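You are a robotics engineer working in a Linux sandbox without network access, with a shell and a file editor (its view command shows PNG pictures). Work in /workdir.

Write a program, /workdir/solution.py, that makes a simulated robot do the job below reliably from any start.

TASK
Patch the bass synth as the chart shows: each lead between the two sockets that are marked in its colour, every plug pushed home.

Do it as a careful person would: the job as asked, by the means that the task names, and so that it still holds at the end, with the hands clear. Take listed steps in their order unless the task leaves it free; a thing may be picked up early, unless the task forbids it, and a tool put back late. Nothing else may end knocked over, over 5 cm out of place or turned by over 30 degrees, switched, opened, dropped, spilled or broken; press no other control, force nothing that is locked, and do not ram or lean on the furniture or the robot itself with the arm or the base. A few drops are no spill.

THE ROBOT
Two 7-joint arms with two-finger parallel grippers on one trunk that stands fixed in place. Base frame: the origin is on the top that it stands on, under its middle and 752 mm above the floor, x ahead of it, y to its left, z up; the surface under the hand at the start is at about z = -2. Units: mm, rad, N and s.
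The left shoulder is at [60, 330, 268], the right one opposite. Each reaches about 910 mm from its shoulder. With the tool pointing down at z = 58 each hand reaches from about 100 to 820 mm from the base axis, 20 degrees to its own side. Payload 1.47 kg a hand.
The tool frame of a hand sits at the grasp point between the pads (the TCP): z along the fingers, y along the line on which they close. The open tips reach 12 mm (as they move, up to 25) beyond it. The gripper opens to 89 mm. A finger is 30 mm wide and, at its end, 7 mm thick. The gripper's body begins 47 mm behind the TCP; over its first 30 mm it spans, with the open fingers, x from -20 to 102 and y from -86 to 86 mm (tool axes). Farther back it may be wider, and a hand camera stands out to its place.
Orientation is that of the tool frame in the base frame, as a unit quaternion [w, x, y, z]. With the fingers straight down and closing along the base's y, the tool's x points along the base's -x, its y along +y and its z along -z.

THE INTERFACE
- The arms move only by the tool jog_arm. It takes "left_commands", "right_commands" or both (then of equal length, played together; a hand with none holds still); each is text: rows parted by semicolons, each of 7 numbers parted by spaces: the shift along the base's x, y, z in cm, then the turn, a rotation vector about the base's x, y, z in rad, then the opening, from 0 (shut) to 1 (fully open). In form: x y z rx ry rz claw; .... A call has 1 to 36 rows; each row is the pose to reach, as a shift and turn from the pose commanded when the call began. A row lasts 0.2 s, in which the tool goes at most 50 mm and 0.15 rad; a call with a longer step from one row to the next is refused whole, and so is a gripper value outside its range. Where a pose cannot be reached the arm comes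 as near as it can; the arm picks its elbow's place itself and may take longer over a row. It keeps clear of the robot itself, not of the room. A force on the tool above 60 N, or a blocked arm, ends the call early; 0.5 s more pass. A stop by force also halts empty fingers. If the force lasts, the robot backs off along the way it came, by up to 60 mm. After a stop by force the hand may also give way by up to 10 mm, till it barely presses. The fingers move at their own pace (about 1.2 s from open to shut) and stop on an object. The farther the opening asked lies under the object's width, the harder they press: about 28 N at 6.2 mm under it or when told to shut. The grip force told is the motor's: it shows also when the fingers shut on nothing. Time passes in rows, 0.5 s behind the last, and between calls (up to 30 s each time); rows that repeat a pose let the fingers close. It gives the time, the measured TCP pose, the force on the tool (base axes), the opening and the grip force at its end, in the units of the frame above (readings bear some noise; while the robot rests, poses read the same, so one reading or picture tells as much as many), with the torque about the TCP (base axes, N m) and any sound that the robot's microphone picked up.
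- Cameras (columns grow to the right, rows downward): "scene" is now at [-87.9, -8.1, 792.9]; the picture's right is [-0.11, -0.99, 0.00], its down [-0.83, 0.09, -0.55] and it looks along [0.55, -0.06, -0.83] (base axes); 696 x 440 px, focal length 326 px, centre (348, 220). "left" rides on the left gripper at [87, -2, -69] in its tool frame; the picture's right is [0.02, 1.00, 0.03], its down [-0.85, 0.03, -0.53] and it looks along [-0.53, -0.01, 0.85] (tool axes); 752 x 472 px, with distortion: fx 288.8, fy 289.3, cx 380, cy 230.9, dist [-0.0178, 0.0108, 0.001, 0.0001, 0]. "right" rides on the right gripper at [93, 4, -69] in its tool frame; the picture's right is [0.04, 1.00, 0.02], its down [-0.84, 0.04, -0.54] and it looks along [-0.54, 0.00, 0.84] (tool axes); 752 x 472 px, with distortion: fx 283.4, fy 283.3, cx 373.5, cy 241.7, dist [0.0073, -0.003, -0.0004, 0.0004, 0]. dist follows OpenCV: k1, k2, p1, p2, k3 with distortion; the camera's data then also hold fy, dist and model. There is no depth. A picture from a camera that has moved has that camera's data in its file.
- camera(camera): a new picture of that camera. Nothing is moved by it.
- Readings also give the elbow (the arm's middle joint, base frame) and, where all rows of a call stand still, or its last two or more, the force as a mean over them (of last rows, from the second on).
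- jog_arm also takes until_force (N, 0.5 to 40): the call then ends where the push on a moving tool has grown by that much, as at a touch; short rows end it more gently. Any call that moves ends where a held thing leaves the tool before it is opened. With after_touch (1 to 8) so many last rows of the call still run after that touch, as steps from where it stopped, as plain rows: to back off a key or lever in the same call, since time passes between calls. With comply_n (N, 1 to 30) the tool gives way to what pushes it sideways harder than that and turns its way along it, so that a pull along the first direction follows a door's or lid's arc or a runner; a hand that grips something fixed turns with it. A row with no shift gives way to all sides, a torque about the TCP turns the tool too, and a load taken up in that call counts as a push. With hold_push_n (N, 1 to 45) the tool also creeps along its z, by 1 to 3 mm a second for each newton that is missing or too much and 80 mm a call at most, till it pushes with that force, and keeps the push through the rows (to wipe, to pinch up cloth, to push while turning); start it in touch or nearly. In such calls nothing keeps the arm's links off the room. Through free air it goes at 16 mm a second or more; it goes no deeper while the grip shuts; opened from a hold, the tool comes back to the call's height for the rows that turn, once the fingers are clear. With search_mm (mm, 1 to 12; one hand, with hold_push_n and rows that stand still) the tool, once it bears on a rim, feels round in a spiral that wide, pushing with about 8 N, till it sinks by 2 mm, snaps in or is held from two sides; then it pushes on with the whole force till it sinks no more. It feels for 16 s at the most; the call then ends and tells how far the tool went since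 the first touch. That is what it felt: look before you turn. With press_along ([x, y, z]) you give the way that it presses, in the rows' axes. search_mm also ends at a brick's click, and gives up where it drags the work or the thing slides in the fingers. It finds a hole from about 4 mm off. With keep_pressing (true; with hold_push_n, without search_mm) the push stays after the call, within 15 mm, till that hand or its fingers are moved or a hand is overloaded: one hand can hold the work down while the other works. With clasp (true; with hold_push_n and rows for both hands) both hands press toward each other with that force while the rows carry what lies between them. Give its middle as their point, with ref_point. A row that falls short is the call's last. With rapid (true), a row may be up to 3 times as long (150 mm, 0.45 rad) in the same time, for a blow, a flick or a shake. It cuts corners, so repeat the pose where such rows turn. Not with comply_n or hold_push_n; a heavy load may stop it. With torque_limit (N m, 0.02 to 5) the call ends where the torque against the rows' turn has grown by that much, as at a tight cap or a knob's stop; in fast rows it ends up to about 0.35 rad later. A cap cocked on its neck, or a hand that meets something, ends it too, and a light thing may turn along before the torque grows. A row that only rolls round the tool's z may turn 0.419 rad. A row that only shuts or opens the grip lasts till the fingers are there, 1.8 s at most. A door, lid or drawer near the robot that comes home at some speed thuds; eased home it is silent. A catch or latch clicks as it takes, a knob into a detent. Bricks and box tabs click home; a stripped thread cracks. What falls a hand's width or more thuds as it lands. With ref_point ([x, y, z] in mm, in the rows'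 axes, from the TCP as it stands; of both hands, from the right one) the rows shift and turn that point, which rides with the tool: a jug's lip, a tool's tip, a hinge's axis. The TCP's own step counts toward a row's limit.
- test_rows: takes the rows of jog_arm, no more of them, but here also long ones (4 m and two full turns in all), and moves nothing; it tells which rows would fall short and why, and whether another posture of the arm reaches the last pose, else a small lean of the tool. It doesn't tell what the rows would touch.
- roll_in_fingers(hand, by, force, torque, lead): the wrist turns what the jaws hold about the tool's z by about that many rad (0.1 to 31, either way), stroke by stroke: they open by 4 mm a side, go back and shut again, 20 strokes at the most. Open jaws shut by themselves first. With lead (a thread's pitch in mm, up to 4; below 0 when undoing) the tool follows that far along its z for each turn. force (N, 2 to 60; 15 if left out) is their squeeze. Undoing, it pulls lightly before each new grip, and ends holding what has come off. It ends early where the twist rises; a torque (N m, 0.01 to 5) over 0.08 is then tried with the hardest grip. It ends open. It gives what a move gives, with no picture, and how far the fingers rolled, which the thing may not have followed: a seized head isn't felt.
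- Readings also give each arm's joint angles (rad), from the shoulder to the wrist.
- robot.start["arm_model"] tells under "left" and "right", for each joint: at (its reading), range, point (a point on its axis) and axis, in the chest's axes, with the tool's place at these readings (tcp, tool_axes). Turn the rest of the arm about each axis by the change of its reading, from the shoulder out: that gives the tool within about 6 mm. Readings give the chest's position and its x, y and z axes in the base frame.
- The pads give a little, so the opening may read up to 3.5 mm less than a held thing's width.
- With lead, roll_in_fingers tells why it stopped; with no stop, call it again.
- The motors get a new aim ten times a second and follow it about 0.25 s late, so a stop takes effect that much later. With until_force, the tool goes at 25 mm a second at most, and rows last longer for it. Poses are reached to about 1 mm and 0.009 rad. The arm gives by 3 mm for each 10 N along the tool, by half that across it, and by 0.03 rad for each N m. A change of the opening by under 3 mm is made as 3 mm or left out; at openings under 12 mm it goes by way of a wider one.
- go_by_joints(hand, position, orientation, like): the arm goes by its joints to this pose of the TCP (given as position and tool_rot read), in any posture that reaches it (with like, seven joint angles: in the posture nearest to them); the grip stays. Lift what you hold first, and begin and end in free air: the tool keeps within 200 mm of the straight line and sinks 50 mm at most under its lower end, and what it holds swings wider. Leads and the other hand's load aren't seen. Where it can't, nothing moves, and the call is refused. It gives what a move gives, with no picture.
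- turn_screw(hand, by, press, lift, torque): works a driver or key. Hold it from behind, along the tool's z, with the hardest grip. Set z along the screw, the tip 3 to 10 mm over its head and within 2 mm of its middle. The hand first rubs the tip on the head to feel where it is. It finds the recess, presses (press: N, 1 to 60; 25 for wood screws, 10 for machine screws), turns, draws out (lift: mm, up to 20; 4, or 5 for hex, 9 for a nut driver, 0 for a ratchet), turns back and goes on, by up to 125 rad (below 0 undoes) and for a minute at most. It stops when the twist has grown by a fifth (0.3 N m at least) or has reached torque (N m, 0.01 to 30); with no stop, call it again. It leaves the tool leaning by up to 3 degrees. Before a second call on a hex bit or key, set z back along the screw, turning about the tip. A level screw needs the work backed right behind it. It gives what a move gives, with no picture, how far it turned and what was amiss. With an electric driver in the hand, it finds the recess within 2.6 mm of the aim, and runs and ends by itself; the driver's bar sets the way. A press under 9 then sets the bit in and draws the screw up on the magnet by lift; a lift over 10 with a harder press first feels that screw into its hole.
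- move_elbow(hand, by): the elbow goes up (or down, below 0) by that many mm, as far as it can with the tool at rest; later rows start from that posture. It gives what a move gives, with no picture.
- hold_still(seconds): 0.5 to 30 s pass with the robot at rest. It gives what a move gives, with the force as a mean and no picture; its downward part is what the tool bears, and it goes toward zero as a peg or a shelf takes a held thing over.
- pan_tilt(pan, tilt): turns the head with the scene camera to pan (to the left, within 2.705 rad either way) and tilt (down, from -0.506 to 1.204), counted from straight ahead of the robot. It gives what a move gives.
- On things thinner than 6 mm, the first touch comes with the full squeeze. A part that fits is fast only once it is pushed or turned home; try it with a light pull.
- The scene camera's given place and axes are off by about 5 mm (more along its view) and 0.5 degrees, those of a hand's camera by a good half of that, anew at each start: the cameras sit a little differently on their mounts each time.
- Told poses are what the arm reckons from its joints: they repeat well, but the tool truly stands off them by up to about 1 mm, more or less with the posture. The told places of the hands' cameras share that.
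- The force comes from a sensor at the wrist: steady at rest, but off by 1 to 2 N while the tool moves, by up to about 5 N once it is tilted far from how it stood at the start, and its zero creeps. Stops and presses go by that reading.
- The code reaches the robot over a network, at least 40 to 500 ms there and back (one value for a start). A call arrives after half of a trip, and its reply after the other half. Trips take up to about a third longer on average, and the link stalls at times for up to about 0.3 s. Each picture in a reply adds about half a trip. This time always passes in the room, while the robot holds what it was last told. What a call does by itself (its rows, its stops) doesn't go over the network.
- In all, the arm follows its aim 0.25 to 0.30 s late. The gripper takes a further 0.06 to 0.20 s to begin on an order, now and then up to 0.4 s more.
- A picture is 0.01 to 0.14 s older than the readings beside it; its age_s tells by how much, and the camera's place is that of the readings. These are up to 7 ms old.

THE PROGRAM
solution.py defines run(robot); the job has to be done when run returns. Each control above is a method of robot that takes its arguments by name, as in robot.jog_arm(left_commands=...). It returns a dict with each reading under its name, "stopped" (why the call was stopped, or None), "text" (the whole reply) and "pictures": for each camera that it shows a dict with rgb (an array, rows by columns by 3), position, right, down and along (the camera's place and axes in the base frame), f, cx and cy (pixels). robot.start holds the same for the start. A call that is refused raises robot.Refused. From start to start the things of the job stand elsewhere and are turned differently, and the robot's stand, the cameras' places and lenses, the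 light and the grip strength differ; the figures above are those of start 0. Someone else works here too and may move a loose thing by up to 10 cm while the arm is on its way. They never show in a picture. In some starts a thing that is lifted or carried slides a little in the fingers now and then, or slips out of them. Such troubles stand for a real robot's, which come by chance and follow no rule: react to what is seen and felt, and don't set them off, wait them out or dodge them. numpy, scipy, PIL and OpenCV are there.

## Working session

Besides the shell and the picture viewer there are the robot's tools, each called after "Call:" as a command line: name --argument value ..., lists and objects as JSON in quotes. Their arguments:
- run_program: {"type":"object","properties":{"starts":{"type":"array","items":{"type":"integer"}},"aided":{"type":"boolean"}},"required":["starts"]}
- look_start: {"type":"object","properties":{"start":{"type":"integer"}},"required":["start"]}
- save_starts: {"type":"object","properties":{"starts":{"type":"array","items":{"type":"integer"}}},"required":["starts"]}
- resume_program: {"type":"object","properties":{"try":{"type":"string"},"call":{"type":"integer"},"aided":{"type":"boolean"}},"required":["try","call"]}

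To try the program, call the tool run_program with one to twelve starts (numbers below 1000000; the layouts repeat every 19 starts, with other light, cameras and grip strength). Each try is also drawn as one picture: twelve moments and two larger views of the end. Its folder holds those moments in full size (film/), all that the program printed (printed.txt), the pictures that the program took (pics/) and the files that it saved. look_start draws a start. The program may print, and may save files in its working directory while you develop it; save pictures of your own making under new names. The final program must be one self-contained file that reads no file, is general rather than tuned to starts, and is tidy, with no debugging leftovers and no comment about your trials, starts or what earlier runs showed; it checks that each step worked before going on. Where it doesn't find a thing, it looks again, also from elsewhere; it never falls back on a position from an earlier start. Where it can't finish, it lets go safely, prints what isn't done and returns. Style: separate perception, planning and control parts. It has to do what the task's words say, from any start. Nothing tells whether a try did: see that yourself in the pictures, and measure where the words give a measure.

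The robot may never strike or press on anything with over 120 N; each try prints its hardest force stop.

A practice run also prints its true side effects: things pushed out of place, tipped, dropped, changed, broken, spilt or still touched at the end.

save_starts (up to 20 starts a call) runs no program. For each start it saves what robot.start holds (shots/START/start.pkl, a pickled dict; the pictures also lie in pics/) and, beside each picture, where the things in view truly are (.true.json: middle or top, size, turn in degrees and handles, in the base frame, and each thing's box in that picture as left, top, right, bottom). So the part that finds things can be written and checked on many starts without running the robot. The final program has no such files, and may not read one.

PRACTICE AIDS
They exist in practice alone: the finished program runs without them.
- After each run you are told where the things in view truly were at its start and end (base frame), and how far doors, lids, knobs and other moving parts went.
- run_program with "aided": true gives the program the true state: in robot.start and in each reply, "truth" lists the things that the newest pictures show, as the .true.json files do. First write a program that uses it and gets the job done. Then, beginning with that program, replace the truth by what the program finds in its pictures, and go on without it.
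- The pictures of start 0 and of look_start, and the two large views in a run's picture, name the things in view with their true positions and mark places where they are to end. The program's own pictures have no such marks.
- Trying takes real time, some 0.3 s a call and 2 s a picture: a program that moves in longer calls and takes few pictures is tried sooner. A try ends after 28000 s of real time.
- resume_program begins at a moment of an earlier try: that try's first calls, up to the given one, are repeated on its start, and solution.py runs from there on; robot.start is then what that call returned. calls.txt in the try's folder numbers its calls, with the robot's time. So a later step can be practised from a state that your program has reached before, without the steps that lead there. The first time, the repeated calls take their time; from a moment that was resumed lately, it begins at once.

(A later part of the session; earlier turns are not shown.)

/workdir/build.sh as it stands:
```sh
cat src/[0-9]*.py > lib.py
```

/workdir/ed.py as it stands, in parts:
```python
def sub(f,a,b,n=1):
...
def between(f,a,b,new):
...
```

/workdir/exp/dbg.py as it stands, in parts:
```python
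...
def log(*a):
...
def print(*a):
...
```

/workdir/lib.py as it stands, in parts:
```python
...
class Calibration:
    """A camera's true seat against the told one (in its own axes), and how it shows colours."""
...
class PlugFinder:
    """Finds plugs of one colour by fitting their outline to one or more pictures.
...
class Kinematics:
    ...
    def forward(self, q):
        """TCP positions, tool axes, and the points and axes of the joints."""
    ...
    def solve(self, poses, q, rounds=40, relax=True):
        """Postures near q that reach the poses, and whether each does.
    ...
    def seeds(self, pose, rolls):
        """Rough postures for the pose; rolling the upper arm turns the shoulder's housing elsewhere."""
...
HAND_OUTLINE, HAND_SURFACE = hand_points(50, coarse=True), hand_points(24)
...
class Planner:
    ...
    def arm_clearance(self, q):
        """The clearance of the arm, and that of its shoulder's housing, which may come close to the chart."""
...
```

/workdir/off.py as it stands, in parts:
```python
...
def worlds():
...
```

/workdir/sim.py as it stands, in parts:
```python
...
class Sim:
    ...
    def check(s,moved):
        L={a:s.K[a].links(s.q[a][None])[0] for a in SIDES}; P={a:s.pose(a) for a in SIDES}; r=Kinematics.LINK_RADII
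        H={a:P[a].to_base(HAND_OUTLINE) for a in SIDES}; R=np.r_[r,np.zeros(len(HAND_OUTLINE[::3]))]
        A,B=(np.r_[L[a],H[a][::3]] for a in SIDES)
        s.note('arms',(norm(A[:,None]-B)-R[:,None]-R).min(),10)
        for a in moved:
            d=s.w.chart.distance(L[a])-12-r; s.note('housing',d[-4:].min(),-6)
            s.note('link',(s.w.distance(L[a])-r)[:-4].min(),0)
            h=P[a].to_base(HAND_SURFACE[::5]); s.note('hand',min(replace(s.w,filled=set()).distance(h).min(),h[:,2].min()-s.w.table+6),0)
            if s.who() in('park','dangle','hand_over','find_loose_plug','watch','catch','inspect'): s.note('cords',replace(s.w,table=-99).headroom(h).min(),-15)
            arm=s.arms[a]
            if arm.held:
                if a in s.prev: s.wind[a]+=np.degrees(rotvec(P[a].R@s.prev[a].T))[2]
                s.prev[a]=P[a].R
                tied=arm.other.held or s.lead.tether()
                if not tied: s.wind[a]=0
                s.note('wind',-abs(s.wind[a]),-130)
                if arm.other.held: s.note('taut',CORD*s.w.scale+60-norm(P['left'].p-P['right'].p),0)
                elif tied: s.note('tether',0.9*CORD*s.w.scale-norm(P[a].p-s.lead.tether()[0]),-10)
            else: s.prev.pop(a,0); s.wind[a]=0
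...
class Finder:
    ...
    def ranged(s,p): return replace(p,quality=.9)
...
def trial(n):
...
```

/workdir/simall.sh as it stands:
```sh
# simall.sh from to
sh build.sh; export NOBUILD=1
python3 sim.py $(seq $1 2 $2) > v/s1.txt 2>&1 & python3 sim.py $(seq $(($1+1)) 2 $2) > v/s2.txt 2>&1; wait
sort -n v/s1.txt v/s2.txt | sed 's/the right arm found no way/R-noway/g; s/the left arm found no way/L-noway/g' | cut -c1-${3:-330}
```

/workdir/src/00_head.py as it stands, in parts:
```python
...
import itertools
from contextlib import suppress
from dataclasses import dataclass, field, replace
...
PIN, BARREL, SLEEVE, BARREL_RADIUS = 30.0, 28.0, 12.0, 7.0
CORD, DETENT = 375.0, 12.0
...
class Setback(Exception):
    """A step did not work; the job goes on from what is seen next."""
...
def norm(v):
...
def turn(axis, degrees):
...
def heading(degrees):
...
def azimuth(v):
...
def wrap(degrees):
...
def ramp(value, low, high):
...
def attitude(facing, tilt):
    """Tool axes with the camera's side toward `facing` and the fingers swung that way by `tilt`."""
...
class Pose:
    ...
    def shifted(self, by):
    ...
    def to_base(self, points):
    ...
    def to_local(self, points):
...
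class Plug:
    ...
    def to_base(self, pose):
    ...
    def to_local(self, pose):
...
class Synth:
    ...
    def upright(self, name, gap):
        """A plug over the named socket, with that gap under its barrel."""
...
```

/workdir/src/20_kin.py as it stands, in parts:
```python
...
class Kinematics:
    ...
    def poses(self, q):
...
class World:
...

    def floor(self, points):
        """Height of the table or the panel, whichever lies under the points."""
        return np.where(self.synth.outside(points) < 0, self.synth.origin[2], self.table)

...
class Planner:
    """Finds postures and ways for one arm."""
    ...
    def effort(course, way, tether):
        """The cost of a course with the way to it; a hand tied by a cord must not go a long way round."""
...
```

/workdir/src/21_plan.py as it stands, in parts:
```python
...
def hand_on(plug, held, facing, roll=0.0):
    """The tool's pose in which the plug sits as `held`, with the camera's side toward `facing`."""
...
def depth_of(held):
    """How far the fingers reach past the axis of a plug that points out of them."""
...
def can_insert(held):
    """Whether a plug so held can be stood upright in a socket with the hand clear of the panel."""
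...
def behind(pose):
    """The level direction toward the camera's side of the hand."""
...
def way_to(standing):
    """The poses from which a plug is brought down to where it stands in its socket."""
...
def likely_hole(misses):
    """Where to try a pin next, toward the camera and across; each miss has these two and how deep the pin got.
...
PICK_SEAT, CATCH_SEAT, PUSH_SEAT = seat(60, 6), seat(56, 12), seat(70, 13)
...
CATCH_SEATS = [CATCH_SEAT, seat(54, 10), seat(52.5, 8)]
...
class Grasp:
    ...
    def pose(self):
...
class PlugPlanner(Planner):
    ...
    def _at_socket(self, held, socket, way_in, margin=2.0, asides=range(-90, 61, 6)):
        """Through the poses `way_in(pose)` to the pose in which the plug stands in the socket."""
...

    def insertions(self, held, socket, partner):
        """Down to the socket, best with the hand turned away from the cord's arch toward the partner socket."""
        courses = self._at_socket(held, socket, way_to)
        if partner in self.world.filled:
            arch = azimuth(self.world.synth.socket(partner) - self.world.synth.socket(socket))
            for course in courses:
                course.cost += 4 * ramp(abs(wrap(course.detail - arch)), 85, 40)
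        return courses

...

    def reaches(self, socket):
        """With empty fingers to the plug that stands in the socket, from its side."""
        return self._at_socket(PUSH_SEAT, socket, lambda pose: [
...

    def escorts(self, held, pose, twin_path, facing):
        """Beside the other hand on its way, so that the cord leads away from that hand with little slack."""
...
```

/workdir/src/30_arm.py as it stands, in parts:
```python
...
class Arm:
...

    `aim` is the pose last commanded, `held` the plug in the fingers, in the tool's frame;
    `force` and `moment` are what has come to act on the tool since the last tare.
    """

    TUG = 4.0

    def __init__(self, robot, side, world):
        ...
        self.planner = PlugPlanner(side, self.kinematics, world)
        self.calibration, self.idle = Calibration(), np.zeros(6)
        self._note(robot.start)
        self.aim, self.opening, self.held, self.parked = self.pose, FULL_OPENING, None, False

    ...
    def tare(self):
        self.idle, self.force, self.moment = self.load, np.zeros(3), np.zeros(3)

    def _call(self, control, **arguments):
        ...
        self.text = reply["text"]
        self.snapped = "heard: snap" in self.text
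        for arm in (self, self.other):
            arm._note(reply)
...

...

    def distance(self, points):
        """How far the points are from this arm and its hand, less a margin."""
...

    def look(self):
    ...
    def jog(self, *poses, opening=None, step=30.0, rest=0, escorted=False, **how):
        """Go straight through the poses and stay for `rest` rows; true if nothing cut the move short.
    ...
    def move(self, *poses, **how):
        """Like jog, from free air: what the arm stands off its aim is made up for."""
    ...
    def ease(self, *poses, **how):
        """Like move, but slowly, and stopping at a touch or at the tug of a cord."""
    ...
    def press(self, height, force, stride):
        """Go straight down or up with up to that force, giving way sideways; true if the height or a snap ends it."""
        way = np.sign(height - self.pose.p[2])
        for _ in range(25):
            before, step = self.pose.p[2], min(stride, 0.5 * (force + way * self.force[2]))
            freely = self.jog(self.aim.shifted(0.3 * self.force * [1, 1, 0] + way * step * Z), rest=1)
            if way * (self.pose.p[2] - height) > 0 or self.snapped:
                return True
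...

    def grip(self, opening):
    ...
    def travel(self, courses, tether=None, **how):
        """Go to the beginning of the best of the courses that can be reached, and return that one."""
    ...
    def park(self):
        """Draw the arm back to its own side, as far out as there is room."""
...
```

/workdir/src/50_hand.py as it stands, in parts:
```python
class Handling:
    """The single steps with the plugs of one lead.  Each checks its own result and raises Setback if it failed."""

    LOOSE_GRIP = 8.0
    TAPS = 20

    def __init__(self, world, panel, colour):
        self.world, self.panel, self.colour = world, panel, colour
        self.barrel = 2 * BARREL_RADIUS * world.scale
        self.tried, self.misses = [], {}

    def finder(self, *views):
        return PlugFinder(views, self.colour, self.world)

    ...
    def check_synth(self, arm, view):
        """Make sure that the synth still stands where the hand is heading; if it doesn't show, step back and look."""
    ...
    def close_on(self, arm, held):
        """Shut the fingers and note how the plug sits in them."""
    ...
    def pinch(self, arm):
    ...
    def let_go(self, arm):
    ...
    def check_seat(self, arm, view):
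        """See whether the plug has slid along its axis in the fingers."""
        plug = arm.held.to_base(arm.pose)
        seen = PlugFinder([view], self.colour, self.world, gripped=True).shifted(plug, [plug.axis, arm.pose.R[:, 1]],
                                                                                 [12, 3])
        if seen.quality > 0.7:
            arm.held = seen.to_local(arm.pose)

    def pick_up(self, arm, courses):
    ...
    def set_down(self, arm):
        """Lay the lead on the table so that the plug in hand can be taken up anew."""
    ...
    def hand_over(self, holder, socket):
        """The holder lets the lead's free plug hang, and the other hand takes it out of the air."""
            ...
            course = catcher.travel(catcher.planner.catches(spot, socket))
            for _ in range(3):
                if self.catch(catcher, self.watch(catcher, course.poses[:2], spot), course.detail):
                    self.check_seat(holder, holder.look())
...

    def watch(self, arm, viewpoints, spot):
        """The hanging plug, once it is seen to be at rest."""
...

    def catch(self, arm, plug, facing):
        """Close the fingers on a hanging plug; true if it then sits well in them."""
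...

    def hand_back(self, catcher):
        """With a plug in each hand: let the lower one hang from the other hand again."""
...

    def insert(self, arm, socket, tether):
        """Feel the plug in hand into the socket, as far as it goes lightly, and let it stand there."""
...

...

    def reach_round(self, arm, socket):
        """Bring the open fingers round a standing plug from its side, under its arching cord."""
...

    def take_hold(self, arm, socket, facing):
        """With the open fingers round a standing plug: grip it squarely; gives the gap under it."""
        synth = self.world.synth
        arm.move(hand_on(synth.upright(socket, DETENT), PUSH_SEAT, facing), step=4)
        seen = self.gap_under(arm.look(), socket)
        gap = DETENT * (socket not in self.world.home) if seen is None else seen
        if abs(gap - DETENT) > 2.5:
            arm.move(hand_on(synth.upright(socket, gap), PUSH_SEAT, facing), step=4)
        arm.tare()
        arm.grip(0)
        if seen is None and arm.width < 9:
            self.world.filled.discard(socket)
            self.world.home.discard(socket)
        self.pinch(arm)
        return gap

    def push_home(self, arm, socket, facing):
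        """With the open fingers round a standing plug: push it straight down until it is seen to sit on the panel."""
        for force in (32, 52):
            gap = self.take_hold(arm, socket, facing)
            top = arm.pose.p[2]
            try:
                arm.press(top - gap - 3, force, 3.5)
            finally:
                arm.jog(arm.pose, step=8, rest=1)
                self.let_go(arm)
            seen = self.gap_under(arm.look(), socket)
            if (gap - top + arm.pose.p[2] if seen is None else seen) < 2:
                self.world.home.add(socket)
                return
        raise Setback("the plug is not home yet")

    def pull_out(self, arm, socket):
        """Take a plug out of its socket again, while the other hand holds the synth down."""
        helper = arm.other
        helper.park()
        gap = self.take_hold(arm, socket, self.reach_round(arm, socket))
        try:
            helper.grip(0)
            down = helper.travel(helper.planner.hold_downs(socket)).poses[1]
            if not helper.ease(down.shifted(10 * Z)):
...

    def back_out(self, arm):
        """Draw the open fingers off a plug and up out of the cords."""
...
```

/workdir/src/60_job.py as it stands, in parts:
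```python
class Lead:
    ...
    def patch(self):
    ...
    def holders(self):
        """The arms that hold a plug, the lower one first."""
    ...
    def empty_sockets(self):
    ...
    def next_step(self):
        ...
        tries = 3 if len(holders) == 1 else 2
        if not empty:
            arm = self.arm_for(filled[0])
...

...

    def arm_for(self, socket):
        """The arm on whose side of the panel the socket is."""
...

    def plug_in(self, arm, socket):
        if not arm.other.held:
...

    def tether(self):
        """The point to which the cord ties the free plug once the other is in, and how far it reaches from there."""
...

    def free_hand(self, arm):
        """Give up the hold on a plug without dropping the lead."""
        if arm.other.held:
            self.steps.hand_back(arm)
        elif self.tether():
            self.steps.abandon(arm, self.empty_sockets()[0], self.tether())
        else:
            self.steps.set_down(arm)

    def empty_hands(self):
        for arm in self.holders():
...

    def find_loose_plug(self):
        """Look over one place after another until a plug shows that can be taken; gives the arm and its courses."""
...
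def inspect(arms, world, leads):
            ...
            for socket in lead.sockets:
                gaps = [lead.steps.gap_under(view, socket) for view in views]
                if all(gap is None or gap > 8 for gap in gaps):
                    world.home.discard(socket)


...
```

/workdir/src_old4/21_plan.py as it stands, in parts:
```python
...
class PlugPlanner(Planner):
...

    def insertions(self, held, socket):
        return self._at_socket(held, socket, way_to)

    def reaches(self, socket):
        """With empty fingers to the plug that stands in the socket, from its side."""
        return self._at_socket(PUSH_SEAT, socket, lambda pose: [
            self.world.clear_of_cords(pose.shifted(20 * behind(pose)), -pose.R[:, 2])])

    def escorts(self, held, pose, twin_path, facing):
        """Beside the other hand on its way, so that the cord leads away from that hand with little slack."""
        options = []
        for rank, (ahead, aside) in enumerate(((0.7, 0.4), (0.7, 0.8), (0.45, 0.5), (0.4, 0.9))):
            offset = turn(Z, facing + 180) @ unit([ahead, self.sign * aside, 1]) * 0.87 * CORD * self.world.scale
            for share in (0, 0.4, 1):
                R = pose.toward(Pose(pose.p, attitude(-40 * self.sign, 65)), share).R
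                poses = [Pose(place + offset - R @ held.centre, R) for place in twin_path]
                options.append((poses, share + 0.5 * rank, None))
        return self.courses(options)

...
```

```bash
cd /workdir && python3 t16.py runs/017_* 2>&1 | awk 'length<200' | head -130 | cut -c1-130 | awk '{print}' | sort -t= -k2 | awk 'NR<=200' | grep -v "snap" | head -20; python3 t16.py runs/017_start202 | head -8
```

```text
  0087 (1,2) 11.75/11.5 -> 0.73/1.5 q0.93 F20 S        || 0123 (1,0) 12.60/12.5 -> 0.51/0.5 q1.00 F29 S        || 0189 (1,1) 13.49
  0088 (1,2) 13.63/13.0 -> 0.34/0.0 q0.99 F28 S        || 0123 (1,0) 13.63/13.0 -> 0.60/0.0 q0.89 F28 S        || 0208 (1,1) 14.19
  0090 (1,2) 12.98/11.9 -> 0.56/-0.1 q1.00 F25 S       || 0127 (1,0) 14.00/12.9 -> 0.57/-0.1 q0.94 F29 S       || 0196 (1,1) 14.20
  0093 (1,2) 12.31/11.6 -> 0.70/-0.4 q1.00 F26 S       || 0131 (1,0) 7.49/11.6 -> 1.09/3.6 q0.89 F27           || 0197 (1,1) 14.39
  0103 (1,2) 12.40/11.4 -> 0.11/-0.6 q1.00 F25 S       || 0141 (1,0) 12.26/11.4 -> 0.21/-0.6 q0.81 F26 S       || 0208 (1,1) 10.75
  0108 (1,2) 12.86/11.5 -> 0.50/0.5 q0.99 F23 S        || 0148 (1,0) 11.65/11.5 -> 0.71/0.5 q0.99 F28 S        || 0228 (1,1) 13.03
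  0113 (1,2) 13.04/12.5 -> 0.50/-0.5 q0.99 F30 S       || 0146 (1,0) 13.49/12.5 -> 0.43/-0.5 q0.93 F29 S       || 0213 (1,1) 12.57
  0214 (1,1) 8.45/? -> 7.65/? q0.72 F44                || 0248 (0,1) 12.85/? -> 0.30/? q0.99 F26 S             || 0271 (1,1) 0.24/
  0231 (0,1) 13.88/? -> 0.95/? q0.93 F25 S             || 0299 (1,4) 13.19/12.9 -> 0.23/-0.1 q1.00 F26 S       || 0336 (0,2) 13.20
  0235 (0,1) 11.53/? -> 0.90/? q0.98 F20 S             || 0318 (1,4) 12.45/12.5 -> 0.77/0.5 q0.97 F29 S        || 0359 (0,2) 12.89
  0256 (0,1) 12.48/? -> 0.78/? q0.88 F24 S             || 0338 (1,4) 12.12/11.4 -> 0.55/-0.6 q0.99 F28 S       || 0381 (0,2) 11.91
  0256 (0,1) 13.65/? -> 0.79/? q0.81 F31 S             || 0354 (1,4) 13.97/13.0 -> 0.70/0.0 q0.98 F27 S        || 0389 (0,2) 14.06
  0263 (0,1) 11.90/? -> 0.32/? q0.91 F26 S             || 0331 (1,4) 11.64/11.5 -> 0.54/0.5 q1.00 F21 S        || 0387 (0,2) 11.24
  0281 (0,1) 12.93/12.5 -> 0.53/-0.5 q0.99 F27 S       || 0360 (1,4) 12.35/11.5 -> 0.57/-0.5 q0.96 F28 S       || 0406 (0,2) 13.62
  0284 (1,2) 14.21/13.8 -> 0.24/0.8 q1.00 F32 S        || 0319 (1,0) 10.51/10.8 -> 0.49/0.8 q0.94 F26 S        || 0389 (1,1) 10.90
  0344 (1,4) 12.26/12.6 -> 0.15/-0.4 q0.74 F27 S       || 0403 (0,2) 15.20/13.6 -> 0.74/-0.4 q0.99 F31 S       || 0484 (1,5) 13.01
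  0411 (1,5) 12.66/11.9 -> 0.43/-0.1 q1.00 F26 S       || 0447 (0,4) 13.41/12.9 -> 0.45/-0.1 q1.00 F32 S       || 0519 (1,6) 13.23
  0423 (0,1) 12.56/? -> 0.28/? q0.99 F26 S             || 0513 (1,4) 11.84/11.8 -> 0.59/0.8 q0.99 F25 S        || 0546 (0,2) 10.94
  0432 (1,5) 11.49/11.5 -> 0.55/0.5 q1.00 F19 S        || 0467 (0,4) 12.52/12.5 -> 0.73/0.5 q1.00 F28 S        || 0551 (1,6) 14.35
  0445 (1,5) 11.63/10.4 -> 0.49/-0.6 q0.99 F24 S       || 0482 (0,4) 12.40/11.4 -> 0.14/-0.6 q1.00 F24 S       || 0548 (1,6) 12.11
## runs/017_start202
  0093 (1,2) 12.31/11.6 -> 0.70/-0.4 q1.00 F26 S       || 0131 (1,0) 7.49/11.6 -> 1.09/3.6 q0.89 F27           || 0197 (1,1) 14.39/? -> 4.63/? q0.84 F27 S            
  0214 (1,1) 8.45/? -> 7.65/? q0.72 F44                || 0248 (0,1) 12.85/? -> 0.30/? q0.99 F26 S             || 0271 (1,1) 0.24/? -> None/? q0.49 F35               
  0344 (1,4) 12.26/12.6 -> 0.15/-0.4 q0.74 F27 S       || 0403 (0,2) 15.20/13.6 -> 0.74/-0.4 q0.99 F31 S       || 0484 (1,5) 13.01/12.6 -> 0.70/-0.4 q1.00 F25 S      
  0519 (0,4) 10.80/10.6 -> 0.10/-0.4 q1.00 F24 S       || 0587 (1,6) 13.81/12.6 -> 0.68/-0.4 q0.96 F25 S       || 0621 (0,5) 12.66/11.6 -> 0.56/-0.4 q0.99 F29 S      
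  0727 (0,3) 11.95/11.6 -> 0.26/-0.4 q1.00 F28 S       || 0763 (0,0) 13.68/12.6 -> 0.49/-0.4 q0.99 F29 S      
```

```bash
cd /workdir && cat > t24.py <<'EOF'
# per start: peak force before the snap; slide after the snap with the force then
import re,sys,numpy as np
for d in sys.argv[1:]:
    cur=[]; out=[]
    for l in open(d+'/log.txt'):
        m=re.match(r'#(\d+) [\d.]+ (\w) (\S+) (\[.*?\]) F (\[.*?\])',l)
        if not m: continue
        who=m.group(3); p=eval(m.group(4)); f=eval(m.group(5))
        if who.startswith('press<push'): cur.append((p[2],f[2],'snap' in l,m.group(2)))
        elif cur:
            k=[c[2] for c in cur]
            if any(k):
                i=k.index(True); out.append('%s%.0f/%.0f(%.0f)'%(cur[0][3],max(c[1] for c in cur[:max(i,1)]),max(c[1] for c in cur[i:]),cur[i][0]-cur[-1][0]))
            cur=[]
    if out: print(d[5:],*out)
EOF
python3 t24.py runs/015_* runs/016_* runs/017_*
```

```text
016_start0 l17/27(2) r19/27(0) r17/29(0)
016_start11 l20/26(0) r22/51(4) r28/32(0) l23/29(0) r25/41(4) r22/30(0) l23/29(0) r20/33(0) l22/28(1) l23/32(0)
016_start2 r16/22(6) l11/19(5) l14/32(1) r13/23(3) r15/18(2) l14/26(3) r10/20(5) l15/24(5) l16/23(2) r17/26(3)
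016_start4 r14/26(0) l28/30(2) r17/29(4) l20/32(1) r16/28(0)
016_start5 l12/20(5) r11/23(5) r13/24(4) l10/23(7) l11/23(6) r12/32(1) r12/22(4) l11/24(5) r11/21(4) l10/21(4) l8/24(6)
016_start8 l9/30(1) r7/31(2) l17/25(0) r5/28(0) r9/24(1) l14/36(1) l41/43(1) r4/24(0)
017_start191 l8/30(0) r8/29(0) r8/25(0) l8/27(0) l8/28(0) r10/33(0) r8/27(2) l7/29(2) r7/26(1) l12/25(0) l7/31(1) r6/29(0)
017_start196 l17/28(0) r14/28(0) r14/27(0) l15/31(0) l15/27(0) r16/28(0) l13/26(0) r14/26(0)
017_start198 r12/21(4) l13/25(3) r12/25(1) r9/22(4) l17/21(4) r10/29(4) l10/24(4) l16/32(1) r8/23(4)
017_start199 r17/26(0) l17/26(0) l19/24(0) r17/28(0) r18/26(0) l16/24(0) r18/25(0) l16/27(2) l17/26(1) r16/30(0)
017_start202 l9/26(0) r12/27(1) l8/26(1) l20/27(0) r18/31(1) r17/25(0) l8/24(0) r13/25(0) l12/29(0) l8/28(1) r11/29(1)
017_start203 l8/20(4) r8/29(4) r10/25(2) l9/20(5) l12/29(5) r9/29(3) r8/19(4) l11/28(4) r9/28(2) l10/25(3) l10/29(3) r8/30(2)
017_start205 l6/32(1) r10/26(0) r8/26(5) l6/26(0) l8/25(2) r6/26(1) r5/24(2) l7/28(0) r7/29(4) l8/27(0) l10/26(2) r9/28(2)
017_start206 l7/25(0) r12/26(2) r17/26(0) l14/24(0) l13/28(0) r6/25(1) r11/24(0) l10/24(0) r13/27(1) l15/28(1) l14/27(1) r11/30(0)
017_start207 l8/23(4) r5/28(4) r9/24(0) l6/26(0) l5/21(5) r5/26(0) l7/28(4) r5/22(6) r7/28(4) l5/28(6) l6/30(2) r12/31(2)
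017_start208 l18/25(0) r19/29(0) r20/27(0) l19/25(0) l19/26(0) r19/28(2) r21/26(1) l17/32(0) r23/27(0) l17/32(0) l20/29(0)
```

```bash
cd /workdir && cat > e.py <<'EOF'
from ed import *
sub('12_chart.py','''    def distance(self, points):''','''    def partner(self, socket):
        """The other socket of the same colour."""
        return next(pair[pair.index(socket) - 1] for pair in self.patch.values() if socket in pair)

    def distance(self, points):''')
sub('20_kin.py','''    def floor(self, points):''','''    def tether(self, socket):
        """Where the cord ties the plug for that socket once its other plug is in, and how far it reaches."""
        partner = self.chart.partner(socket)
        return (self.synth.upright(partner, 40).centre, 0.78 * CORD * self.scale) if partner in self.filled else None

    def floor(self, points):''')
between('21_plan.py','''    def insertions(''','''    def reaches(''','''    def insertions(self, held, socket):
        """Down to the socket, best with the hand turned away from where the cord arches."""
        synth, partner = self.world.synth, self.world.chart.partner(socket)
        courses = self._at_socket(held, socket, way_to)
        if partner in self.world.filled:
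            arch = azimuth(synth.socket(partner) - synth.socket(socket))
            for course in courses:
                course.cost += 4 * ramp(abs(wrap(course.detail - arch)), 85, 40)
        return courses

    def crossings(self, held, pose, socket):
        """Past the front of the lead's other plug to its far side: that way round, the cord is not twisted."""
        other = self.world.synth.socket(self.world.chart.partner(socket))
        attitudes = (pose.R, attitude(-60 * self.sign, 45), attitude(-80 * self.sign, 30))
        return self.courses([([Pose(other + [ahead, -self.sign * beyond, 290] - R @ held.centre, R)], -beyond / 50, None)
                             for ahead, beyond, R in itertools.product((100, 140), (20, 60), attitudes)])

''')
sub('30_arm.py','''        self.snapped = "heard: snap" in self.text
''','''        self.snapped |= "snap" in self.text
''')
sub('30_arm.py','''        self.calibration, self.idle = Calibration(), np.zeros(6)
''','''        self.calibration, self.idle, self.snapped, self.text = Calibration(), np.zeros(6), False, ""
''')
sub('30_arm.py','''self.idle, self.force, self.moment = self.load, np.zeros(3), np.zeros(3)''','''self.idle, self.force, self.moment, self.snapped = self.load, np.zeros(3), np.zeros(3), False''')
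sub('30_arm.py','''`force` and `moment` are what has come to act on the tool since the last tare.''','''`force` and `moment` have come to act on the tool since the last tare; `snapped` tells if a snap was heard since.''')
sub('30_arm.py','''        way = np.sign(height - self.pose.p[2])
''','''        way, snapped = np.sign(height - self.pose.p[2]), self.snapped
''')
sub('30_arm.py','> 0 or self.snapped:','> 0 or self.snapped != snapped:')
sub('50_hand.py','''        self.tried, self.misses = [], {}
''','''        self.tried, self.misses, self.snapped = [], Counter(), set()
''')
sub('50_hand.py','''    """The single steps with the plugs of one lead.  Each checks its own result and raises Setback if it failed."""
''','''    """The single steps with the plugs of one lead.  Each checks its own result and raises Setback if it failed.

    `tried` are grasps that failed; `misses` counts the tries of each arm with the plug it holds, and the pushes
    at each socket; `snapped` are the sockets whose plugs were heard to snap in.
    """
''')
sub('00_head.py','from contextlib','from collections import Counter\nfrom contextlib')
between('50_hand.py','''        seen = PlugFinder([view], self.colour, self.world, gripped=True).shifted''','''        if seen.quality > 0.7''','''        seen = self.finder(view, gripped=True).shifted(plug, [plug.axis, arm.pose.R[:, 1]], [12, 3])
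''')
sub('50_hand.py','''    def finder(self, *views):
        return PlugFinder(views, self.colour, self.world)''','''    def finder(self, *views, gripped=False):
        return PlugFinder(views, self.colour, self.world, gripped)''')
sub('50_hand.py','''            for _ in range(3):
                if self.catch(catcher, self.watch(catcher, course.poses[:2], spot), course.detail):''','''            for held in CATCH_SEATS:
                if self.catch(catcher, self.watch(catcher, course.poses[:2], spot), held, course.detail):''')
between('50_hand.py','''    def catch(''','''    def hand_back(''','''    def catch(self, arm, plug, held, facing):
        """Close the fingers on a hanging plug; true if it then sits well in them."""
        arm.move(hand_on(plug, held, facing).shifted(45 * heading(facing)), opening=50)
        for _ in range(3):
            arm.move(hand_on(plug, held, facing), step=8, rest=3)
            plug = self.finder(arm.look()).ranged(plug)
            if plug.quality < 0.7:
                return False
            if norm(plug.to_local(arm.pose).centre - held.centre) < 5:
                break
        with suppress(Setback):
            self.close_on(arm, plug.to_local(arm.pose))
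            plug = self.finder(arm.look(), gripped=True).ranged(arm.held.to_base(arm.pose))
            if plug.quality > 0.7:
                arm.held = plug.to_local(arm.pose)
            if norm(arm.held.centre - held.centre) < 9 and depth_of(arm.held) > 3:
                return True
        self.let_go(arm)
        return False

''')
between('50_hand.py','''    def insert(''','''    def reach_round(''','''    def insert(self, arm, socket):
        """Feel the plug in hand into the socket, as far as it goes lightly, and let it stand there."""
        world = self.world
        self.misses[arm] += 1
        facing = self.bring_over(arm, socket)
        view = arm.look()
        self.check_seat(arm, view)
        self.check_synth(arm, view)
        standing = hand_on(world.synth.upright(socket, DETENT), arm.held, facing)
        touching = standing.shifted((PIN * world.scale - DETENT) * Z)
        if not arm.ease(way_to(standing)[1], touching.shifted(8 * Z), escorted=True):
            raise Setback("something is in the way above the socket")
        self.feel_for_hole(arm, touching)
        if not self.sink(arm, world.synth.socket(socket), standing.p[2] + 1):
            arm.press(touching.p[2] + 5, 12, 6)
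            raise Setback("the plug jams")
        world.filled.add(socket)
        self.misses[arm.other] = self.misses[socket] = 0
        self.snapped.discard(socket)
        if arm.snapped:
            self.snapped.add(socket)
        arm.jog(arm.pose)
        self.let_go(arm)
        return facing

    def bring_over(self, arm, socket):
        """Carry the plug in hand to above its socket; gives the way that the hand faces there."""
        other, tether = arm.other, self.world.tether(socket)
        if not other.held:
            other.park()
        courses = arm.planner.insertions(arm.held, socket)
        if other.held and courses:
            tether = arm.pose.p, CORD
            best = min(courses, key=lambda course: Planner.effort(course, [arm.q, course.first], tether))
            path = np.array([pose.p for pose in [arm.pose] + best.poses])
            other.travel(other.planner.escorts(other.held, other.pose, path, best.detail), tether)
        elif arm.held.to_base(arm.pose).axis[2] > -0.8:
            with suppress(Setback):
                arm.travel(arm.planner.crossings(arm.held, arm.pose, socket), tether)
        return arm.travel(courses, tether, escorted=True).detail

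    def feel_for_hole(self, arm, touching):
        """Tap the pin on the panel until it sinks."""
        axes, misses, surface = np.array([behind(touching), touching.R[:, 1], -Z]), np.zeros((0, 3)), 1.0
        for _ in range(self.TAPS):
            arm.move(touching.shifted(np.r_[likely_hole(misses), surface - 4] @ axes), step=4, rest=2)
            arm.tare()
            if arm.press(touching.p[2] - surface - 4, 3.5, 2):
                return
            misses = np.vstack([misses, axes @ (arm.pose.p - touching.p)])
            surface = min(np.median(misses[:, 2]), 1)
            arm.jog(arm.pose.shifted(max(misses[-1, 2] - surface + 3, 3) * Z), step=4)
        raise Setback("the plug did not find its hole")

    @staticmethod
    def sink(arm, mouth, height):
        """Press a pin that has found its hole down to about that height; where it jams, swing it as it is urged."""
        for _ in range(6):
            if arm.press(height, 15, 4) or arm.pose.p[2] < height + 3:
                break
            across, urge = arm.pose.R[:, 1], arm.moment + np.cross(arm.pose.p - mouth, arm.force) / 1000
            swing = turn(across, 2.5 * np.sign(urge @ across))
            arm.jog(Pose(arm.aim.p + (swing - np.eye(3)) @ (arm.pose.p - mouth), swing @ arm.aim.R))
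        return arm.snapped or arm.pose.p[2] < height + 7

    def abandon(self, arm, socket):
        """Bring a plug that won't go in down to the panel and leave it there."""
        down = arm.travel(arm.planner.insertions(CATCH_SEAT, socket), self.world.tether(socket)).poses
        arm.ease(down[1], down[2].shifted(25 * Z + 15 * behind(down[2])))
        self.let_go(arm)
        self.back_out(arm)

    def gap_under(self, view, socket, quality=0.55):
        """How far the plug in the socket stands above home; infinite if it doesn't show that well."""
        plug = self.finder(view).shifted(self.world.synth.upright(socket, 9), [Z, view.camera.R[:, 0]], [13, 3])
        return plug.centre[2] - self.world.synth.upright(socket, 0).centre[2] if plug.quality > quality else np.inf

''')
between('50_hand.py','''    def take_hold(''','''    def pull_out(''','''    def take_hold(self, arm, socket, facing):
        """With the open fingers round a standing plug: grip it squarely; gives the gap under it."""
        synth = self.world.synth
        arm.move(hand_on(synth.upright(socket, DETENT), PUSH_SEAT, facing), step=4)
        seen = self.gap_under(arm.look(), socket)
        gap = seen if np.isfinite(seen) else DETENT * (socket not in self.snapped)
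        if abs(gap - DETENT) > 2.5:
            arm.move(hand_on(synth.upright(socket, gap), PUSH_SEAT, facing), step=4)
        arm.tare()
        arm.grip(0)
        if np.isinf(seen) and arm.width < 6:
            self.world.vacate(socket)
        self.pinch(arm)
        return gap

    def push_home(self, arm, socket, facing):
        """With the open fingers round a standing plug: push it straight down until it snaps in.

        If it doesn't, the barrel may have slid in the fingers; they then push on its shoulder.
        """
        self.misses[socket] += 1
        for on_shoulder in (False, True):
            gap = self.take_hold(arm, socket, facing)
            if on_shoulder:
                self.let_go(arm)
                arm.move(arm.pose.shifted(self.SHOULDER * Z), step=5)
                arm.grip(0)
            try:
                arm.press(arm.pose.p[2] - gap - 3 - 5 * on_shoulder, 50 if on_shoulder else 32, 3.5)
                if arm.snapped:
                    self.snapped.add(socket)
                    arm.press(arm.pose.p[2] - 3, 19, 3.5)
            finally:
                arm.jog(arm.pose, step=8, rest=1)
                self.let_go(arm)
            if socket in self.snapped or on_shoulder and self.gap_under(arm.look(), socket, 0.93) < 1.3:
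                self.world.home.add(socket)
                return
        raise Setback("the plug is not home yet")

''')
sub('50_hand.py','''    TAPS = 20
''','''    SHOULDER = 23.0
    TAPS = 20
''')
sub('50_hand.py','''            self.world.filled.discard(socket)
            self.world.home.discard(socket)
''','''            self.world.vacate(socket)
''')
sub('20_kin.py','''    def tether(self''','''    def vacate(self, socket):
        self.filled.discard(socket)
        self.home.discard(socket)

    def tether(self''')
between('60_job.py','''        if not empty:''','''    def arm_for(''','''        if not empty and steps.misses[filled[0]] < 2:
            arm = self.arm_for(filled[0])
            arm.other.park()
            steps.push_home(arm, filled[0], steps.reach_round(arm, filled[0]))
            steps.back_out(arm)
        elif holders and (steps.misses[holders[0]] >= tries or not all(can_insert(arm.held) for arm in holders)):
            self.free_hand(holders[0])
        elif holders and len(holders) == len(empty):
            socket = self.first_of(empty, holders[0])
            steps.push_home(holders[0], socket, steps.insert(holders[0], socket))
            steps.back_out(holders[0])
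        elif holders:
            steps.hand_over(holders[0], self.first_of(empty, holders[0].other))
        elif filled:
            steps.pull_out(self.arm_for(filled[0]), filled[0])
        else:
            steps.pick_up(*self.find_loose_plug())

    @staticmethod
    def first_of(sockets, catcher):
        """The socket for the caught plug: the cord is twisted least if that is to the front and to the far side."""
        return max(sockets, key=lambda socket: socket[0] - 1.2 * catcher.sign * socket[1])

''')
between('60_job.py','''    def plug_in(''','''    def empty_hands(''','''    def free_hand(self, arm):
        """Give up the hold on a plug without dropping the lead."""
        if arm.other.held:
            self.steps.hand_back(arm)
        elif len(self.empty_sockets()) == 1:
            self.steps.abandon(arm, *self.empty_sockets())
        else:
            self.steps.set_down(arm)

''')
sub('60_job.py','''                gaps = [lead.steps.gap_under(view, socket) for view in views]
                if all(gap is None or gap > 8 for gap in gaps):
''','''                if all(lead.steps.gap_under(view, socket) > 8 for view in views):
''')
sub('50_hand.py','''                self.world.home.add(socket)
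                return
''','''                self.world.home.add(socket)
                self.misses[socket] = 0
                return
''')
s=open('sim.py').read()
s=s.replace("tied=arm.other.held or s.lead.tether()","teth=s.w.tether(s.lead.empty_sockets()[0]) if s.lead.empty_sockets() else None; tied=arm.other.held or teth").replace("s.lead.tether()[0]","teth[0]")
open('sim.py','w').write(s)
EOF
python3 e.py; python3 chk.py; sh simall.sh 0 18
```

```text
set()
[]
0 OK 323c 1120s cpu11 107MB
1 OK 325c 1119s cpu13 109MB
2 OK 355c 1184s cpu12 110MB y:setdown=-1@set_down r:setdown=-1@set_down
3 OK 330c 1128s cpu14 112MB
4 OK 339c 1189s cpu15 115MB y:hand=-1@pick_up y:setdown=-1@set_down
5 OK 332c 1144s cpu12 113MB
6 OK 322c 1146s cpu16 115MB
7 OK 324c 1147s cpu13 116MB
8 OK 316c 1122s cpu17 115MB o:housing=-14@insert
9 OK 318c 1113s cpu13 120MB
10 OK 330c 1132s cpu13 116MB
11 OK 332c 1143s cpu16 120MB [yellow:L-noway@hand_over]x1
12 OK 323c 1147s cpu14 121MB
13 OK 331c 1105s cpu15 120MB [purple:R-noway@hand_over]x2
14 OK 313c 1094s cpu13 124MB
15 OK 323c 1093s cpu13 121MB
16 OK 338c 1168s cpu32 127MB p:housing=-9@rise r:housing=-10@find_loose_plug r:setdown=-1@set_down
17 OK 342c 1178s cpu12 122MB y:setdown=-1@set_down
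18 OK 325c 1131s cpu12 127MB
```

```bash
cd /workdir && sh simall.sh 19 75 | grep -v "MB$" | sed 's/ [a-z]:setdown=-1@set_down/ sd/g'
```

```text
21 OK 352c 1190s cpu13 109MB sd sd
23 OK 355c 1250s cpu16 114MB y:hand=-1@pick_up sd sd
24 OK 348c 1204s cpu13 112MB sd
25 OK 329c 1181s cpu16 116MB sd
27 OK 320c 1124s cpu17 116MB o:housing=-14@insert b:housing=-7@insert
30 OK 349c 1196s cpu21 124MB y:link=-1@next_step sd [green:L-noway@hand_over]x1
31 OK 339c 1197s cpu15 125MB sd
32 FAILED 397c 1482s cpu19 124MB sd [purple:R-noway@hand_over]x12
33 OK 331c 1155s cpu15 125MB sd
35 OK 339c 1164s cpu54 126MB p:housing=-10@rise r:housing=-10@set_down sd
39 OK 320c 1113s cpu12 126MB b:housing=-13@rise
42 OK 339c 1209s cpu15 129MB y:hand=-1@pick_up sd
46 OK 320c 1122s cpu14 129MB o:housing=-11@insert b:link=-3@next_step
52 OK 324c 1142s cpu15 130MB sd
54 OK 340c 1170s cpu34 132MB p:housing=-9@rise r:housing=-10@set_down sd [red:L-noway@hand_over]x1
55 FAILED 653c 1587s cpu64 126MB sd [blue:no plug shows that a hand can take@find_loose_plug]x12
59 OK 330c 1133s cpu13 126MB sd b:link=-21@next_step
63 OK 335c 1186s cpu15 126MB sd
64 OK 324c 1153s cpu14 132MB y:link=-23@next_step
65 OK 328c 1139s cpu17 126MB o:housing=-17@next_step b:link=-4@next_step
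73 OK 332c 1165s cpu41 140MB r:housing=-10@set_down sd
74 OK 346c 1180s cpu14 134MB sd
```

```bash
cd /workdir && cat > dg.py <<'EOF'
# diagnose no-way in sim: dg.py n
import sys,sim,lib,traceback
from lib import *
np.set_printoptions(precision=1)
_b=Planner.best_way; N=[0]
def bw(s,start,courses,tether):
    r=_b(s,start,courses,tether)
    if r[0] is None and N[0]<int(sys.argv[2]):
        N[0]+=1
        print('NOWAY',sim.S.tag,sim.S.who(4),'sign',s.sign,'start',start,len(courses),'other',s.other_arm.pose.p,s.other_arm.q,'synth',s.world.synth.origin,round(s.world.synth.yaw),s.world.hanging)
        for c in sorted(courses,key=lambda c:c.cost)[:3]:
            q=np.linspace(start,c.first,12); p,R,_,_=s.kinematics.forward(q); hand=HAND_OUTLINE@R.transpose(0,2,1)+p[:,None]
            print('  ',round(c.cost,1),c.first,c.poses[0].p,'\n     arm',s.arm_clearance(q)[0].round(),'\n     w',s.world.distance(hand).min(1).round(),'\n     o',s.other_arm.distance(hand).min(1).round())
    return r
Planner.best_way=bw
sim.trial(int(sys.argv[1]))
EOF
python3 dg.py 32 3 & python3 dg.py 11 1 > v/o.txt; wait; cat v/o.txt; V=1 python3 sim.py 59 | grep -E "^   b" | cut -c1-190 | tail -22
```

```text
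NOWAY p travel<hand_over<next_step<patch sign -1 start [-0.5 -0.6 -0.   2.3 -0.   1.5 -2.6] 0 other [ 557.2 -106.4  678.6] [ 0.6  0.3  0.1  0.8  0.4  1.  -0.5] synth [548.2  -2.4  56.8] 24 [530.  -59.2 301.8]
NOWAY p travel<hand_over<next_step<patch sign -1 start [-0.5 -0.6 -0.   2.3 -0.   1.5 -2.6] 0 other [549.8 -93.6 684.7] [ 0.5  0.1  0.1  1.3  0.7  0.6 -0.8] synth [548.2  -2.4  56.8] 24 [530.  -59.2 301.8]
NOWAY p travel<hand_over<next_step<patch sign -1 start [-0.5 -0.6 -0.   2.3 -0.   1.5 -2.6] 0 other [ 549.8 -104.3  684.7] [ 0.5  0.1  0.1  1.3  0.7  0.6 -0.7] synth [548.2  -2.4  56.8] 24 [530.  -70.  301.8]
32 FAILED 397c 1482s cpu29 107MB p:setdown=-1@set_down [purple:the right arm found no way@hand_over]x12
NOWAY y travel<hand_over<next_step<patch sign 1 start [-0.5 -0.6 -0.   2.3 -0.   1.5 -2.6] 0 other [515.6  41.6 667.4] [ 0.6  0.3 -0.1  0.7  0.4  1.5 -0.4] synth [ 474.1 -166.2   50.6] -10 [480.  -20.  295.6]
11 OK 332c 1143s cpu25 108MB [yellow:the left arm found no way@hand_over]x1
   b glide<travel<bring_over<insert l [711. 317. 505.] [-0.2  0.4 -0.1  1.1  1.1  1.4 -1.4] r [551. 210. 252.] [ 0.9  0.7  0.1  1.2 -0.6  1.  -1.9] 
   b insert<next_step<patch l [771. 317. 369.] [-0.2  0.6 -0.1  1.2  1.1  1.3 -1.6] r [611. 209. 116.] [ 0.8  1.   0.   1.1 -0.7  0.8 -1.9] 
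   b insert<next_step<patch r [611. 209. 108.] [ 0.8  1.   0.   1.1 -0.7  0.8 -1.9] 
   b insert<next_step<patch r [611. 209.  93.] [ 0.8  1.   0.   1.1 -0.7  0.8 -1.8] 
   b insert<next_step<patch r [611. 209.  93.] [ 0.8  1.   0.   1.1 -0.7  0.8 -1.8] 
   b grip<let_go<insert<next_step r [611. 209.  93.] [ 0.8  1.   0.   1.1 -0.7  0.8 -1.8] 
   b next_step<patch r [616. 209.  86.] [ 0.8  1.2  0.2  0.6 -0.5  1.1 -2.1] 
   b back_out<next_step<patch r [596. 210.  94.] [ 0.8  1.1  0.2  0.9 -0.5  1.  -2.1] 
   b rise<back_out<next_step<patch r [531. 210. 272.] [ 0.8  0.8  0.2  0.9 -0.5  1.3 -2.1] 
   b swing<travel<park<bring_over r [ 578. -244.  370.] [ 0.2  0.1  0.1  1.6 -0.2  1.4 -1.8] 
   b swing<travel<park<bring_over r [ 320. -480.  340.] [-0.5 -0.6  0.   2.3  0.   1.5 -1.6] 
   b glide<travel<bring_over<insert l [758. 163. 358.] [ 0.1  0.5 -0.   1.4  1.2  1.  -1.6] 
   b glide<travel<bring_over<insert l [621. 163. 295.] [ 0.3  0.1 -0.1  2.   0.5  0.7 -2.1] 
   b glide<travel<bring_over<insert l [496. 173. 254.] [ 0.3 -0.3  0.1  2.5 -0.3  0.5 -2.5] 
   b insert<next_step<patch l [556. 172. 118.] [ 0.2  0.1  0.   2.4 -0.9  0.2 -2. ] 
   b insert<next_step<patch l [556. 172. 110.] [ 0.2  0.2  0.   2.4 -1.   0.2 -2. ] 
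   b insert<next_step<patch l [556. 172.  95.] [ 0.3  0.2 -0.   2.4 -1.1  0.1 -1.9] 
   b insert<next_step<patch l [556. 172.  95.] [ 0.3  0.2 -0.   2.4 -1.1  0.1 -1.9] 
   b grip<let_go<insert<next_step l [556. 172.  95.] [ 0.3  0.2 -0.   2.4 -1.1  0.1 -1.9] 
   b next_step<patch l [561. 172.  86.] [ 0.1  0.3  0.2  2.3 -0.5  0.3 -2.4] 
   b back_out<next_step<patch l [541. 172.  94.] [ 0.1  0.2  0.2  2.4 -0.5  0.3 -2.4] 
   b rise<back_out<next_step<patch l [480. 173. 263.] [ 0.1 -0.3  0.3  2.4 -0.   0.8 -2.7] 
```

```bash
cd /workdir && cat > dg2.py <<'EOF'
# diagnose empty course lists in sim: dg2.py n count
import sys,sim,lib,traceback
from lib import *
np.set_printoptions(precision=1)
_c=Planner.courses; N=[0]
def cs(s,options):
    r=_c(s,options)
    if not r and N[0]<int(sys.argv[2]):
        N[0]+=1
        print('NONE',sim.S.tag,sim.S.who(4),'sign',s.sign,len(options),'other',s.other_arm.pose.p,s.other_arm.q,'synth',s.world.synth.origin,round(s.world.synth.yaw),s.world.hanging)
        for poses,cost,d in sorted(options,key=lambda o:o[1])[:2]:
          print('  option',round(cost,1),[p.p.round().tolist() for p in poses])
          seen=set()
          for seed in s.kinematics.seeds(poses[-1],(0,-.6,-2.6)):
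            q=np.array([seed]); o=[]
            for k,p in enumerate(poses[::-1]):
                q,ok=s.kinematics.solve([p],q,10 if k else 40,relax=not k); c,h=s.arm_clearance(q); o.append(f'{q[0]} {int(ok[0])} {c[0]:.0f}')
                if k==0: key=tuple(np.round(q[0]/.5)); good=ok[0]
            if good and key not in seen: seen.add(key); print('     ',*o,sep='\n        ')
    return r
Planner.courses=cs
sim.trial(int(sys.argv[1]))
EOF
python3 dg2.py 32 1 & python3 dg2.py 55 2 > v/o.txt; wait; cat v/o.txt
```

```text
NONE p _at_socket<catches<hand_over<next_step sign -1 5 other [ 557.2 -106.4  678.6] [ 0.6  0.3  0.1  0.8  0.4  1.  -0.5] synth [548.2  -2.4  56.8] 24 [530.  -59.2 301.8]
  option 0.7 [[459.0, -169.0, 385.0], [404.0, -83.0, 385.0], [517.0, -65.0, 315.0], [536.0, -90.0, 255.0], [590.0, -65.0, 180.0], [590.0, -65.0, 95.0]]
     
        [ 0.4  0.4  0.   2.2 -0.8 -0.  -2.4] 1 96
        [-0.   0.2  0.5  2.2 -0.5  0.2 -2.7] 1 125
        [ 0.1 -0.1  0.4  2.4  0.1  0.3 -2.9] 0 129
        [ 0.3 -0.2  0.3  2.3 -0.   0.5 -2.9] 0 98
        [ 0.4 -0.6  0.2  2.4  0.   0.8 -2.9] 0 145
        [ 1.2 -0.8 -0.7  2.3 -0.5  0.9 -2.9] 0 198
     
        [ 0.7  0.4 -0.1  2.2  0.7 -0.1  2.6] 1 94
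        [ 1.1  0.2 -0.6  2.2  0.4  0.2  2.9] 1 124
        [ 0.9 -0.1 -0.4  2.4 -0.2  0.3  2.9] 0 134
        [ 0.3 -0.2  0.2  2.3 -0.   0.5  2.9] 0 98
        [-0.1 -0.7  0.6  2.4  0.4  0.9  2.9] 0 145
        [ 0.  -0.6  0.2  2.3  0.5  0.9  2.5] 1 195
     
        [ 0.4  0.4 -0.1  2.2 -0.6 -0.1 -2.6] 1 96
        [ 0.1  0.2  0.3  2.2 -0.4  0.2 -2.8] 1 125
        [ 0.2 -0.1  0.3  2.4  0.   0.3 -2.9] 0 130
        [ 0.3 -0.2  0.2  2.3 -0.   0.5 -2.9] 0 98
        [ 0.4 -0.6  0.2  2.4  0.   0.8 -2.9] 0 145
        [ 1.2 -0.8 -0.7  2.3 -0.5  0.9 -2.9] 0 198
  option 1.1 [[471.0, -175.0, 385.0], [408.0, -96.0, 385.0], [518.0, -66.0, 315.0], [539.0, -96.0, 255.0], [591.0, -66.0, 180.0], [591.0, -66.0, 95.0]]
     
        [ 0.2  0.4  0.2  2.2 -0.7 -0.1 -2.6] 1 96
        [-0.3  0.3  0.7  2.2 -0.5  0.2 -2.9] 1 125
        [-0.  -0.1  0.5  2.3  0.3  0.3 -2.9] 0 133
        [ 0.4 -0.2  0.1  2.3  0.   0.5 -2.9] 0 98
        [ 0.7 -0.6 -0.1  2.4 -0.1  0.8 -2.9] 0 161
        [ 1.5 -0.9 -0.8  2.3 -0.7  1.  -2.9] 0 191
     
        [ 0.5  0.6 -0.2  1.7 -2.6 -0.3 -0.6] 1 78
        [ 0.7  0.5 -0.4  1.6 -2.7 -0.6 -0.5] 1 90
        [ 0.8  0.2 -0.5  1.7 -2.8 -0.7 -0.4] 1 58
        [ 1.   0.2 -0.6  1.6 -2.9 -0.8 -0.2] 0 14
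        [ 0.7 -0.2 -0.1  1.7 -2.9 -1.   0.1] 0 35
        [ 0.6 -0.  -0.5  1.7 -2.8 -1.  -0.7] 1 66
     
        [ 0.4  0.4  0.1  2.2  0.6 -0.1  2.6] 1 96
        [ 0.7  0.2 -0.3  2.2  0.4  0.2  2.8] 1 124
        [ 0.7 -0.1 -0.3  2.4  0.   0.3  2.9] 0 134
        [ 0.4 -0.2  0.1  2.3  0.   0.5  2.9] 0 98
        [ 0.2 -0.7  0.3  2.4  0.3  0.8  2.9] 0 161
        [ 0.3 -0.5 -0.   2.3  0.4  0.9  2.4] 1 194
     
        [ 0.6  0.4 -0.   2.2  0.9 -0.   2.2] 1 96
        [ 1.   0.2 -0.5  2.2  0.6  0.2  2.6] 1 124
        [ 0.9 -0.1 -0.5  2.4 -0.   0.3  2.9] 0 134
        [ 0.5 -0.2 -0.   2.3 -0.   0.5  2.9] 0 98
        [ 0.2 -0.7  0.3  2.4  0.3  0.8  2.9] 0 161
        [ 0.3 -0.5 -0.   2.3  0.3  0.9  2.4] 1 194
     
        [ 0.6  0.4  0.   2.2  0.9 -0.   2.3] 1 96
        [ 1.   0.2 -0.5  2.2  0.5  0.2  2.6] 1 124
        [ 0.9 -0.1 -0.4  2.4 -0.   0.3  2.9] 0 134
        [ 0.5 -0.2 -0.   2.3  0.   0.5  2.9] 0 98
        [ 0.2 -0.7  0.3  2.4  0.3  0.8  2.9] 0 161
        [ 0.3 -0.5 -0.   2.3  0.4  0.9  2.4] 1 194
32 FAILED 397c 1482s cpu26 107MB p:setdown=-1@set_down [purple:the right arm found no way@hand_over]x12
NONE b grasps<find_loose_plug<next_step<patch sign 1 0 other [ 320. -480.  340.] [-0.5 -0.6 -0.   2.3 -0.   1.5 -2.6] synth [531.9   7.6  62.3] 11 None
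NONE b grasps<find_loose_plug<next_step<patch sign 1 0 other [ 320. -480.  340.] [-0.5 -0.6 -0.   2.3 -0.   1.5 -2.6] synth [531.9   7.6  62.3] 11 None
55 FAILED 653c 1587s cpu64 108MB y:setdown=-1@set_down [blue:no plug shows that a hand can take@find_loose_plug]x12
```

```bash
cd /workdir && cat tq.py; ls runs/017_start191 | grep -v "^v0" ; head -c 600 runs/017_start191/calls.txt; grep -c "out of reach" runs/01*/log.txt | grep -v ":0"; python3 -c "
from off import *
for k,w in worlds().items(): print(k,w.synth.origin,round(w.synth.yaw),end=' | ')"
```

```text
import pickle,glob,sys,numpy as np
np.set_printoptions(suppress=True,precision=2,linewidth=200)
d=sys.argv[1]; a,b=map(int,sys.argv[2:4])
for f in sorted(glob.glob(d+'/v*.pkl')):
    n=int(f.split('/v')[-1][:4])
    if a<=n<=b and 'take' not in f:
        x=pickle.load(open(f,'rb')); print(f.split('/')[-1][:-4].ljust(22),x['side'][0],x['tool'][0].round(),x['q'],'z',x['tool'][1][:,2].round(1))
calls.txt
film
film.png
log.txt
pics
printed.txt
solution.py
1 2.3 s go_by_joints
2 2.6 s camera
3 4.7 s go_by_joints
4 5.0 s camera
5 9.5 s go_by_joints
6 11.2 s go_by_joints
7 11.4 s camera
8 13.3 s go_by_joints
9 13.5 s camera
10 20.0 s go_by_joints
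11 20.2 s camera
12 22.1 s go_by_joints
13 22.3 s camera
14 24.2 s go_by_joints
15 24.4 s camera
16 26.4 s go_by_joints
17 29.6 s go_by_joints
18 29.9 s camera
19 32.6 s go_by_joints
20 32.8 s camera
21 39.4 s go_by_joints
22 39.6 s camera
23 41.5 s go_by_joints
24 41.7 s camera
25 43.8 s go_by_joints
26 44.0 s camera
27 51.4 s go_by_joints
28 51.6 s camera
29 53.3 s go_by_joints
30 53.5 s camera
31 55.7 runs/016_start8/log.txt:1
runs/017_start191/log.txt:2
runs/017_start196/log.txt:2
runs/017_start198/log.txt:5
runs/017_start202/log.txt:1
0 [528.5 -67.1  59.5] -2 | 1 [526.1  33.7  52.6] -10 | 2 [578.4  58.5  53.2] 4 | 3 [549.3 -24.1  64.1] 0 | 4 [504.1  86.9  57.8] -5 | 5 [548.8 -30.   63.3] 2 | 6 [474.6 123.1  57.8] 20 | 7 [ 548.2 -131.1   63.3] -4 | 8 [490.1 148.3  58.4] -8 | 9 [549.7 -16.4  57.9] -9 | 10 [538.2   1.1  56.7] 10 | 11 [ 474.1 -166.2   50.6] -10 | 12 [562.5   4.1  58. ] -7 | 13 [539.2  -1.9  56.8] 20 | 14 [533.8  71.7  58.3] -5 | 15 [557.5   0.1  50.6] 4 | 16 [ 532.  -149.1   49.8] -5 | 17 [567.6  13.7  62.3] 8 | 18 [518.6  88.1  58.9] 8 | 
```

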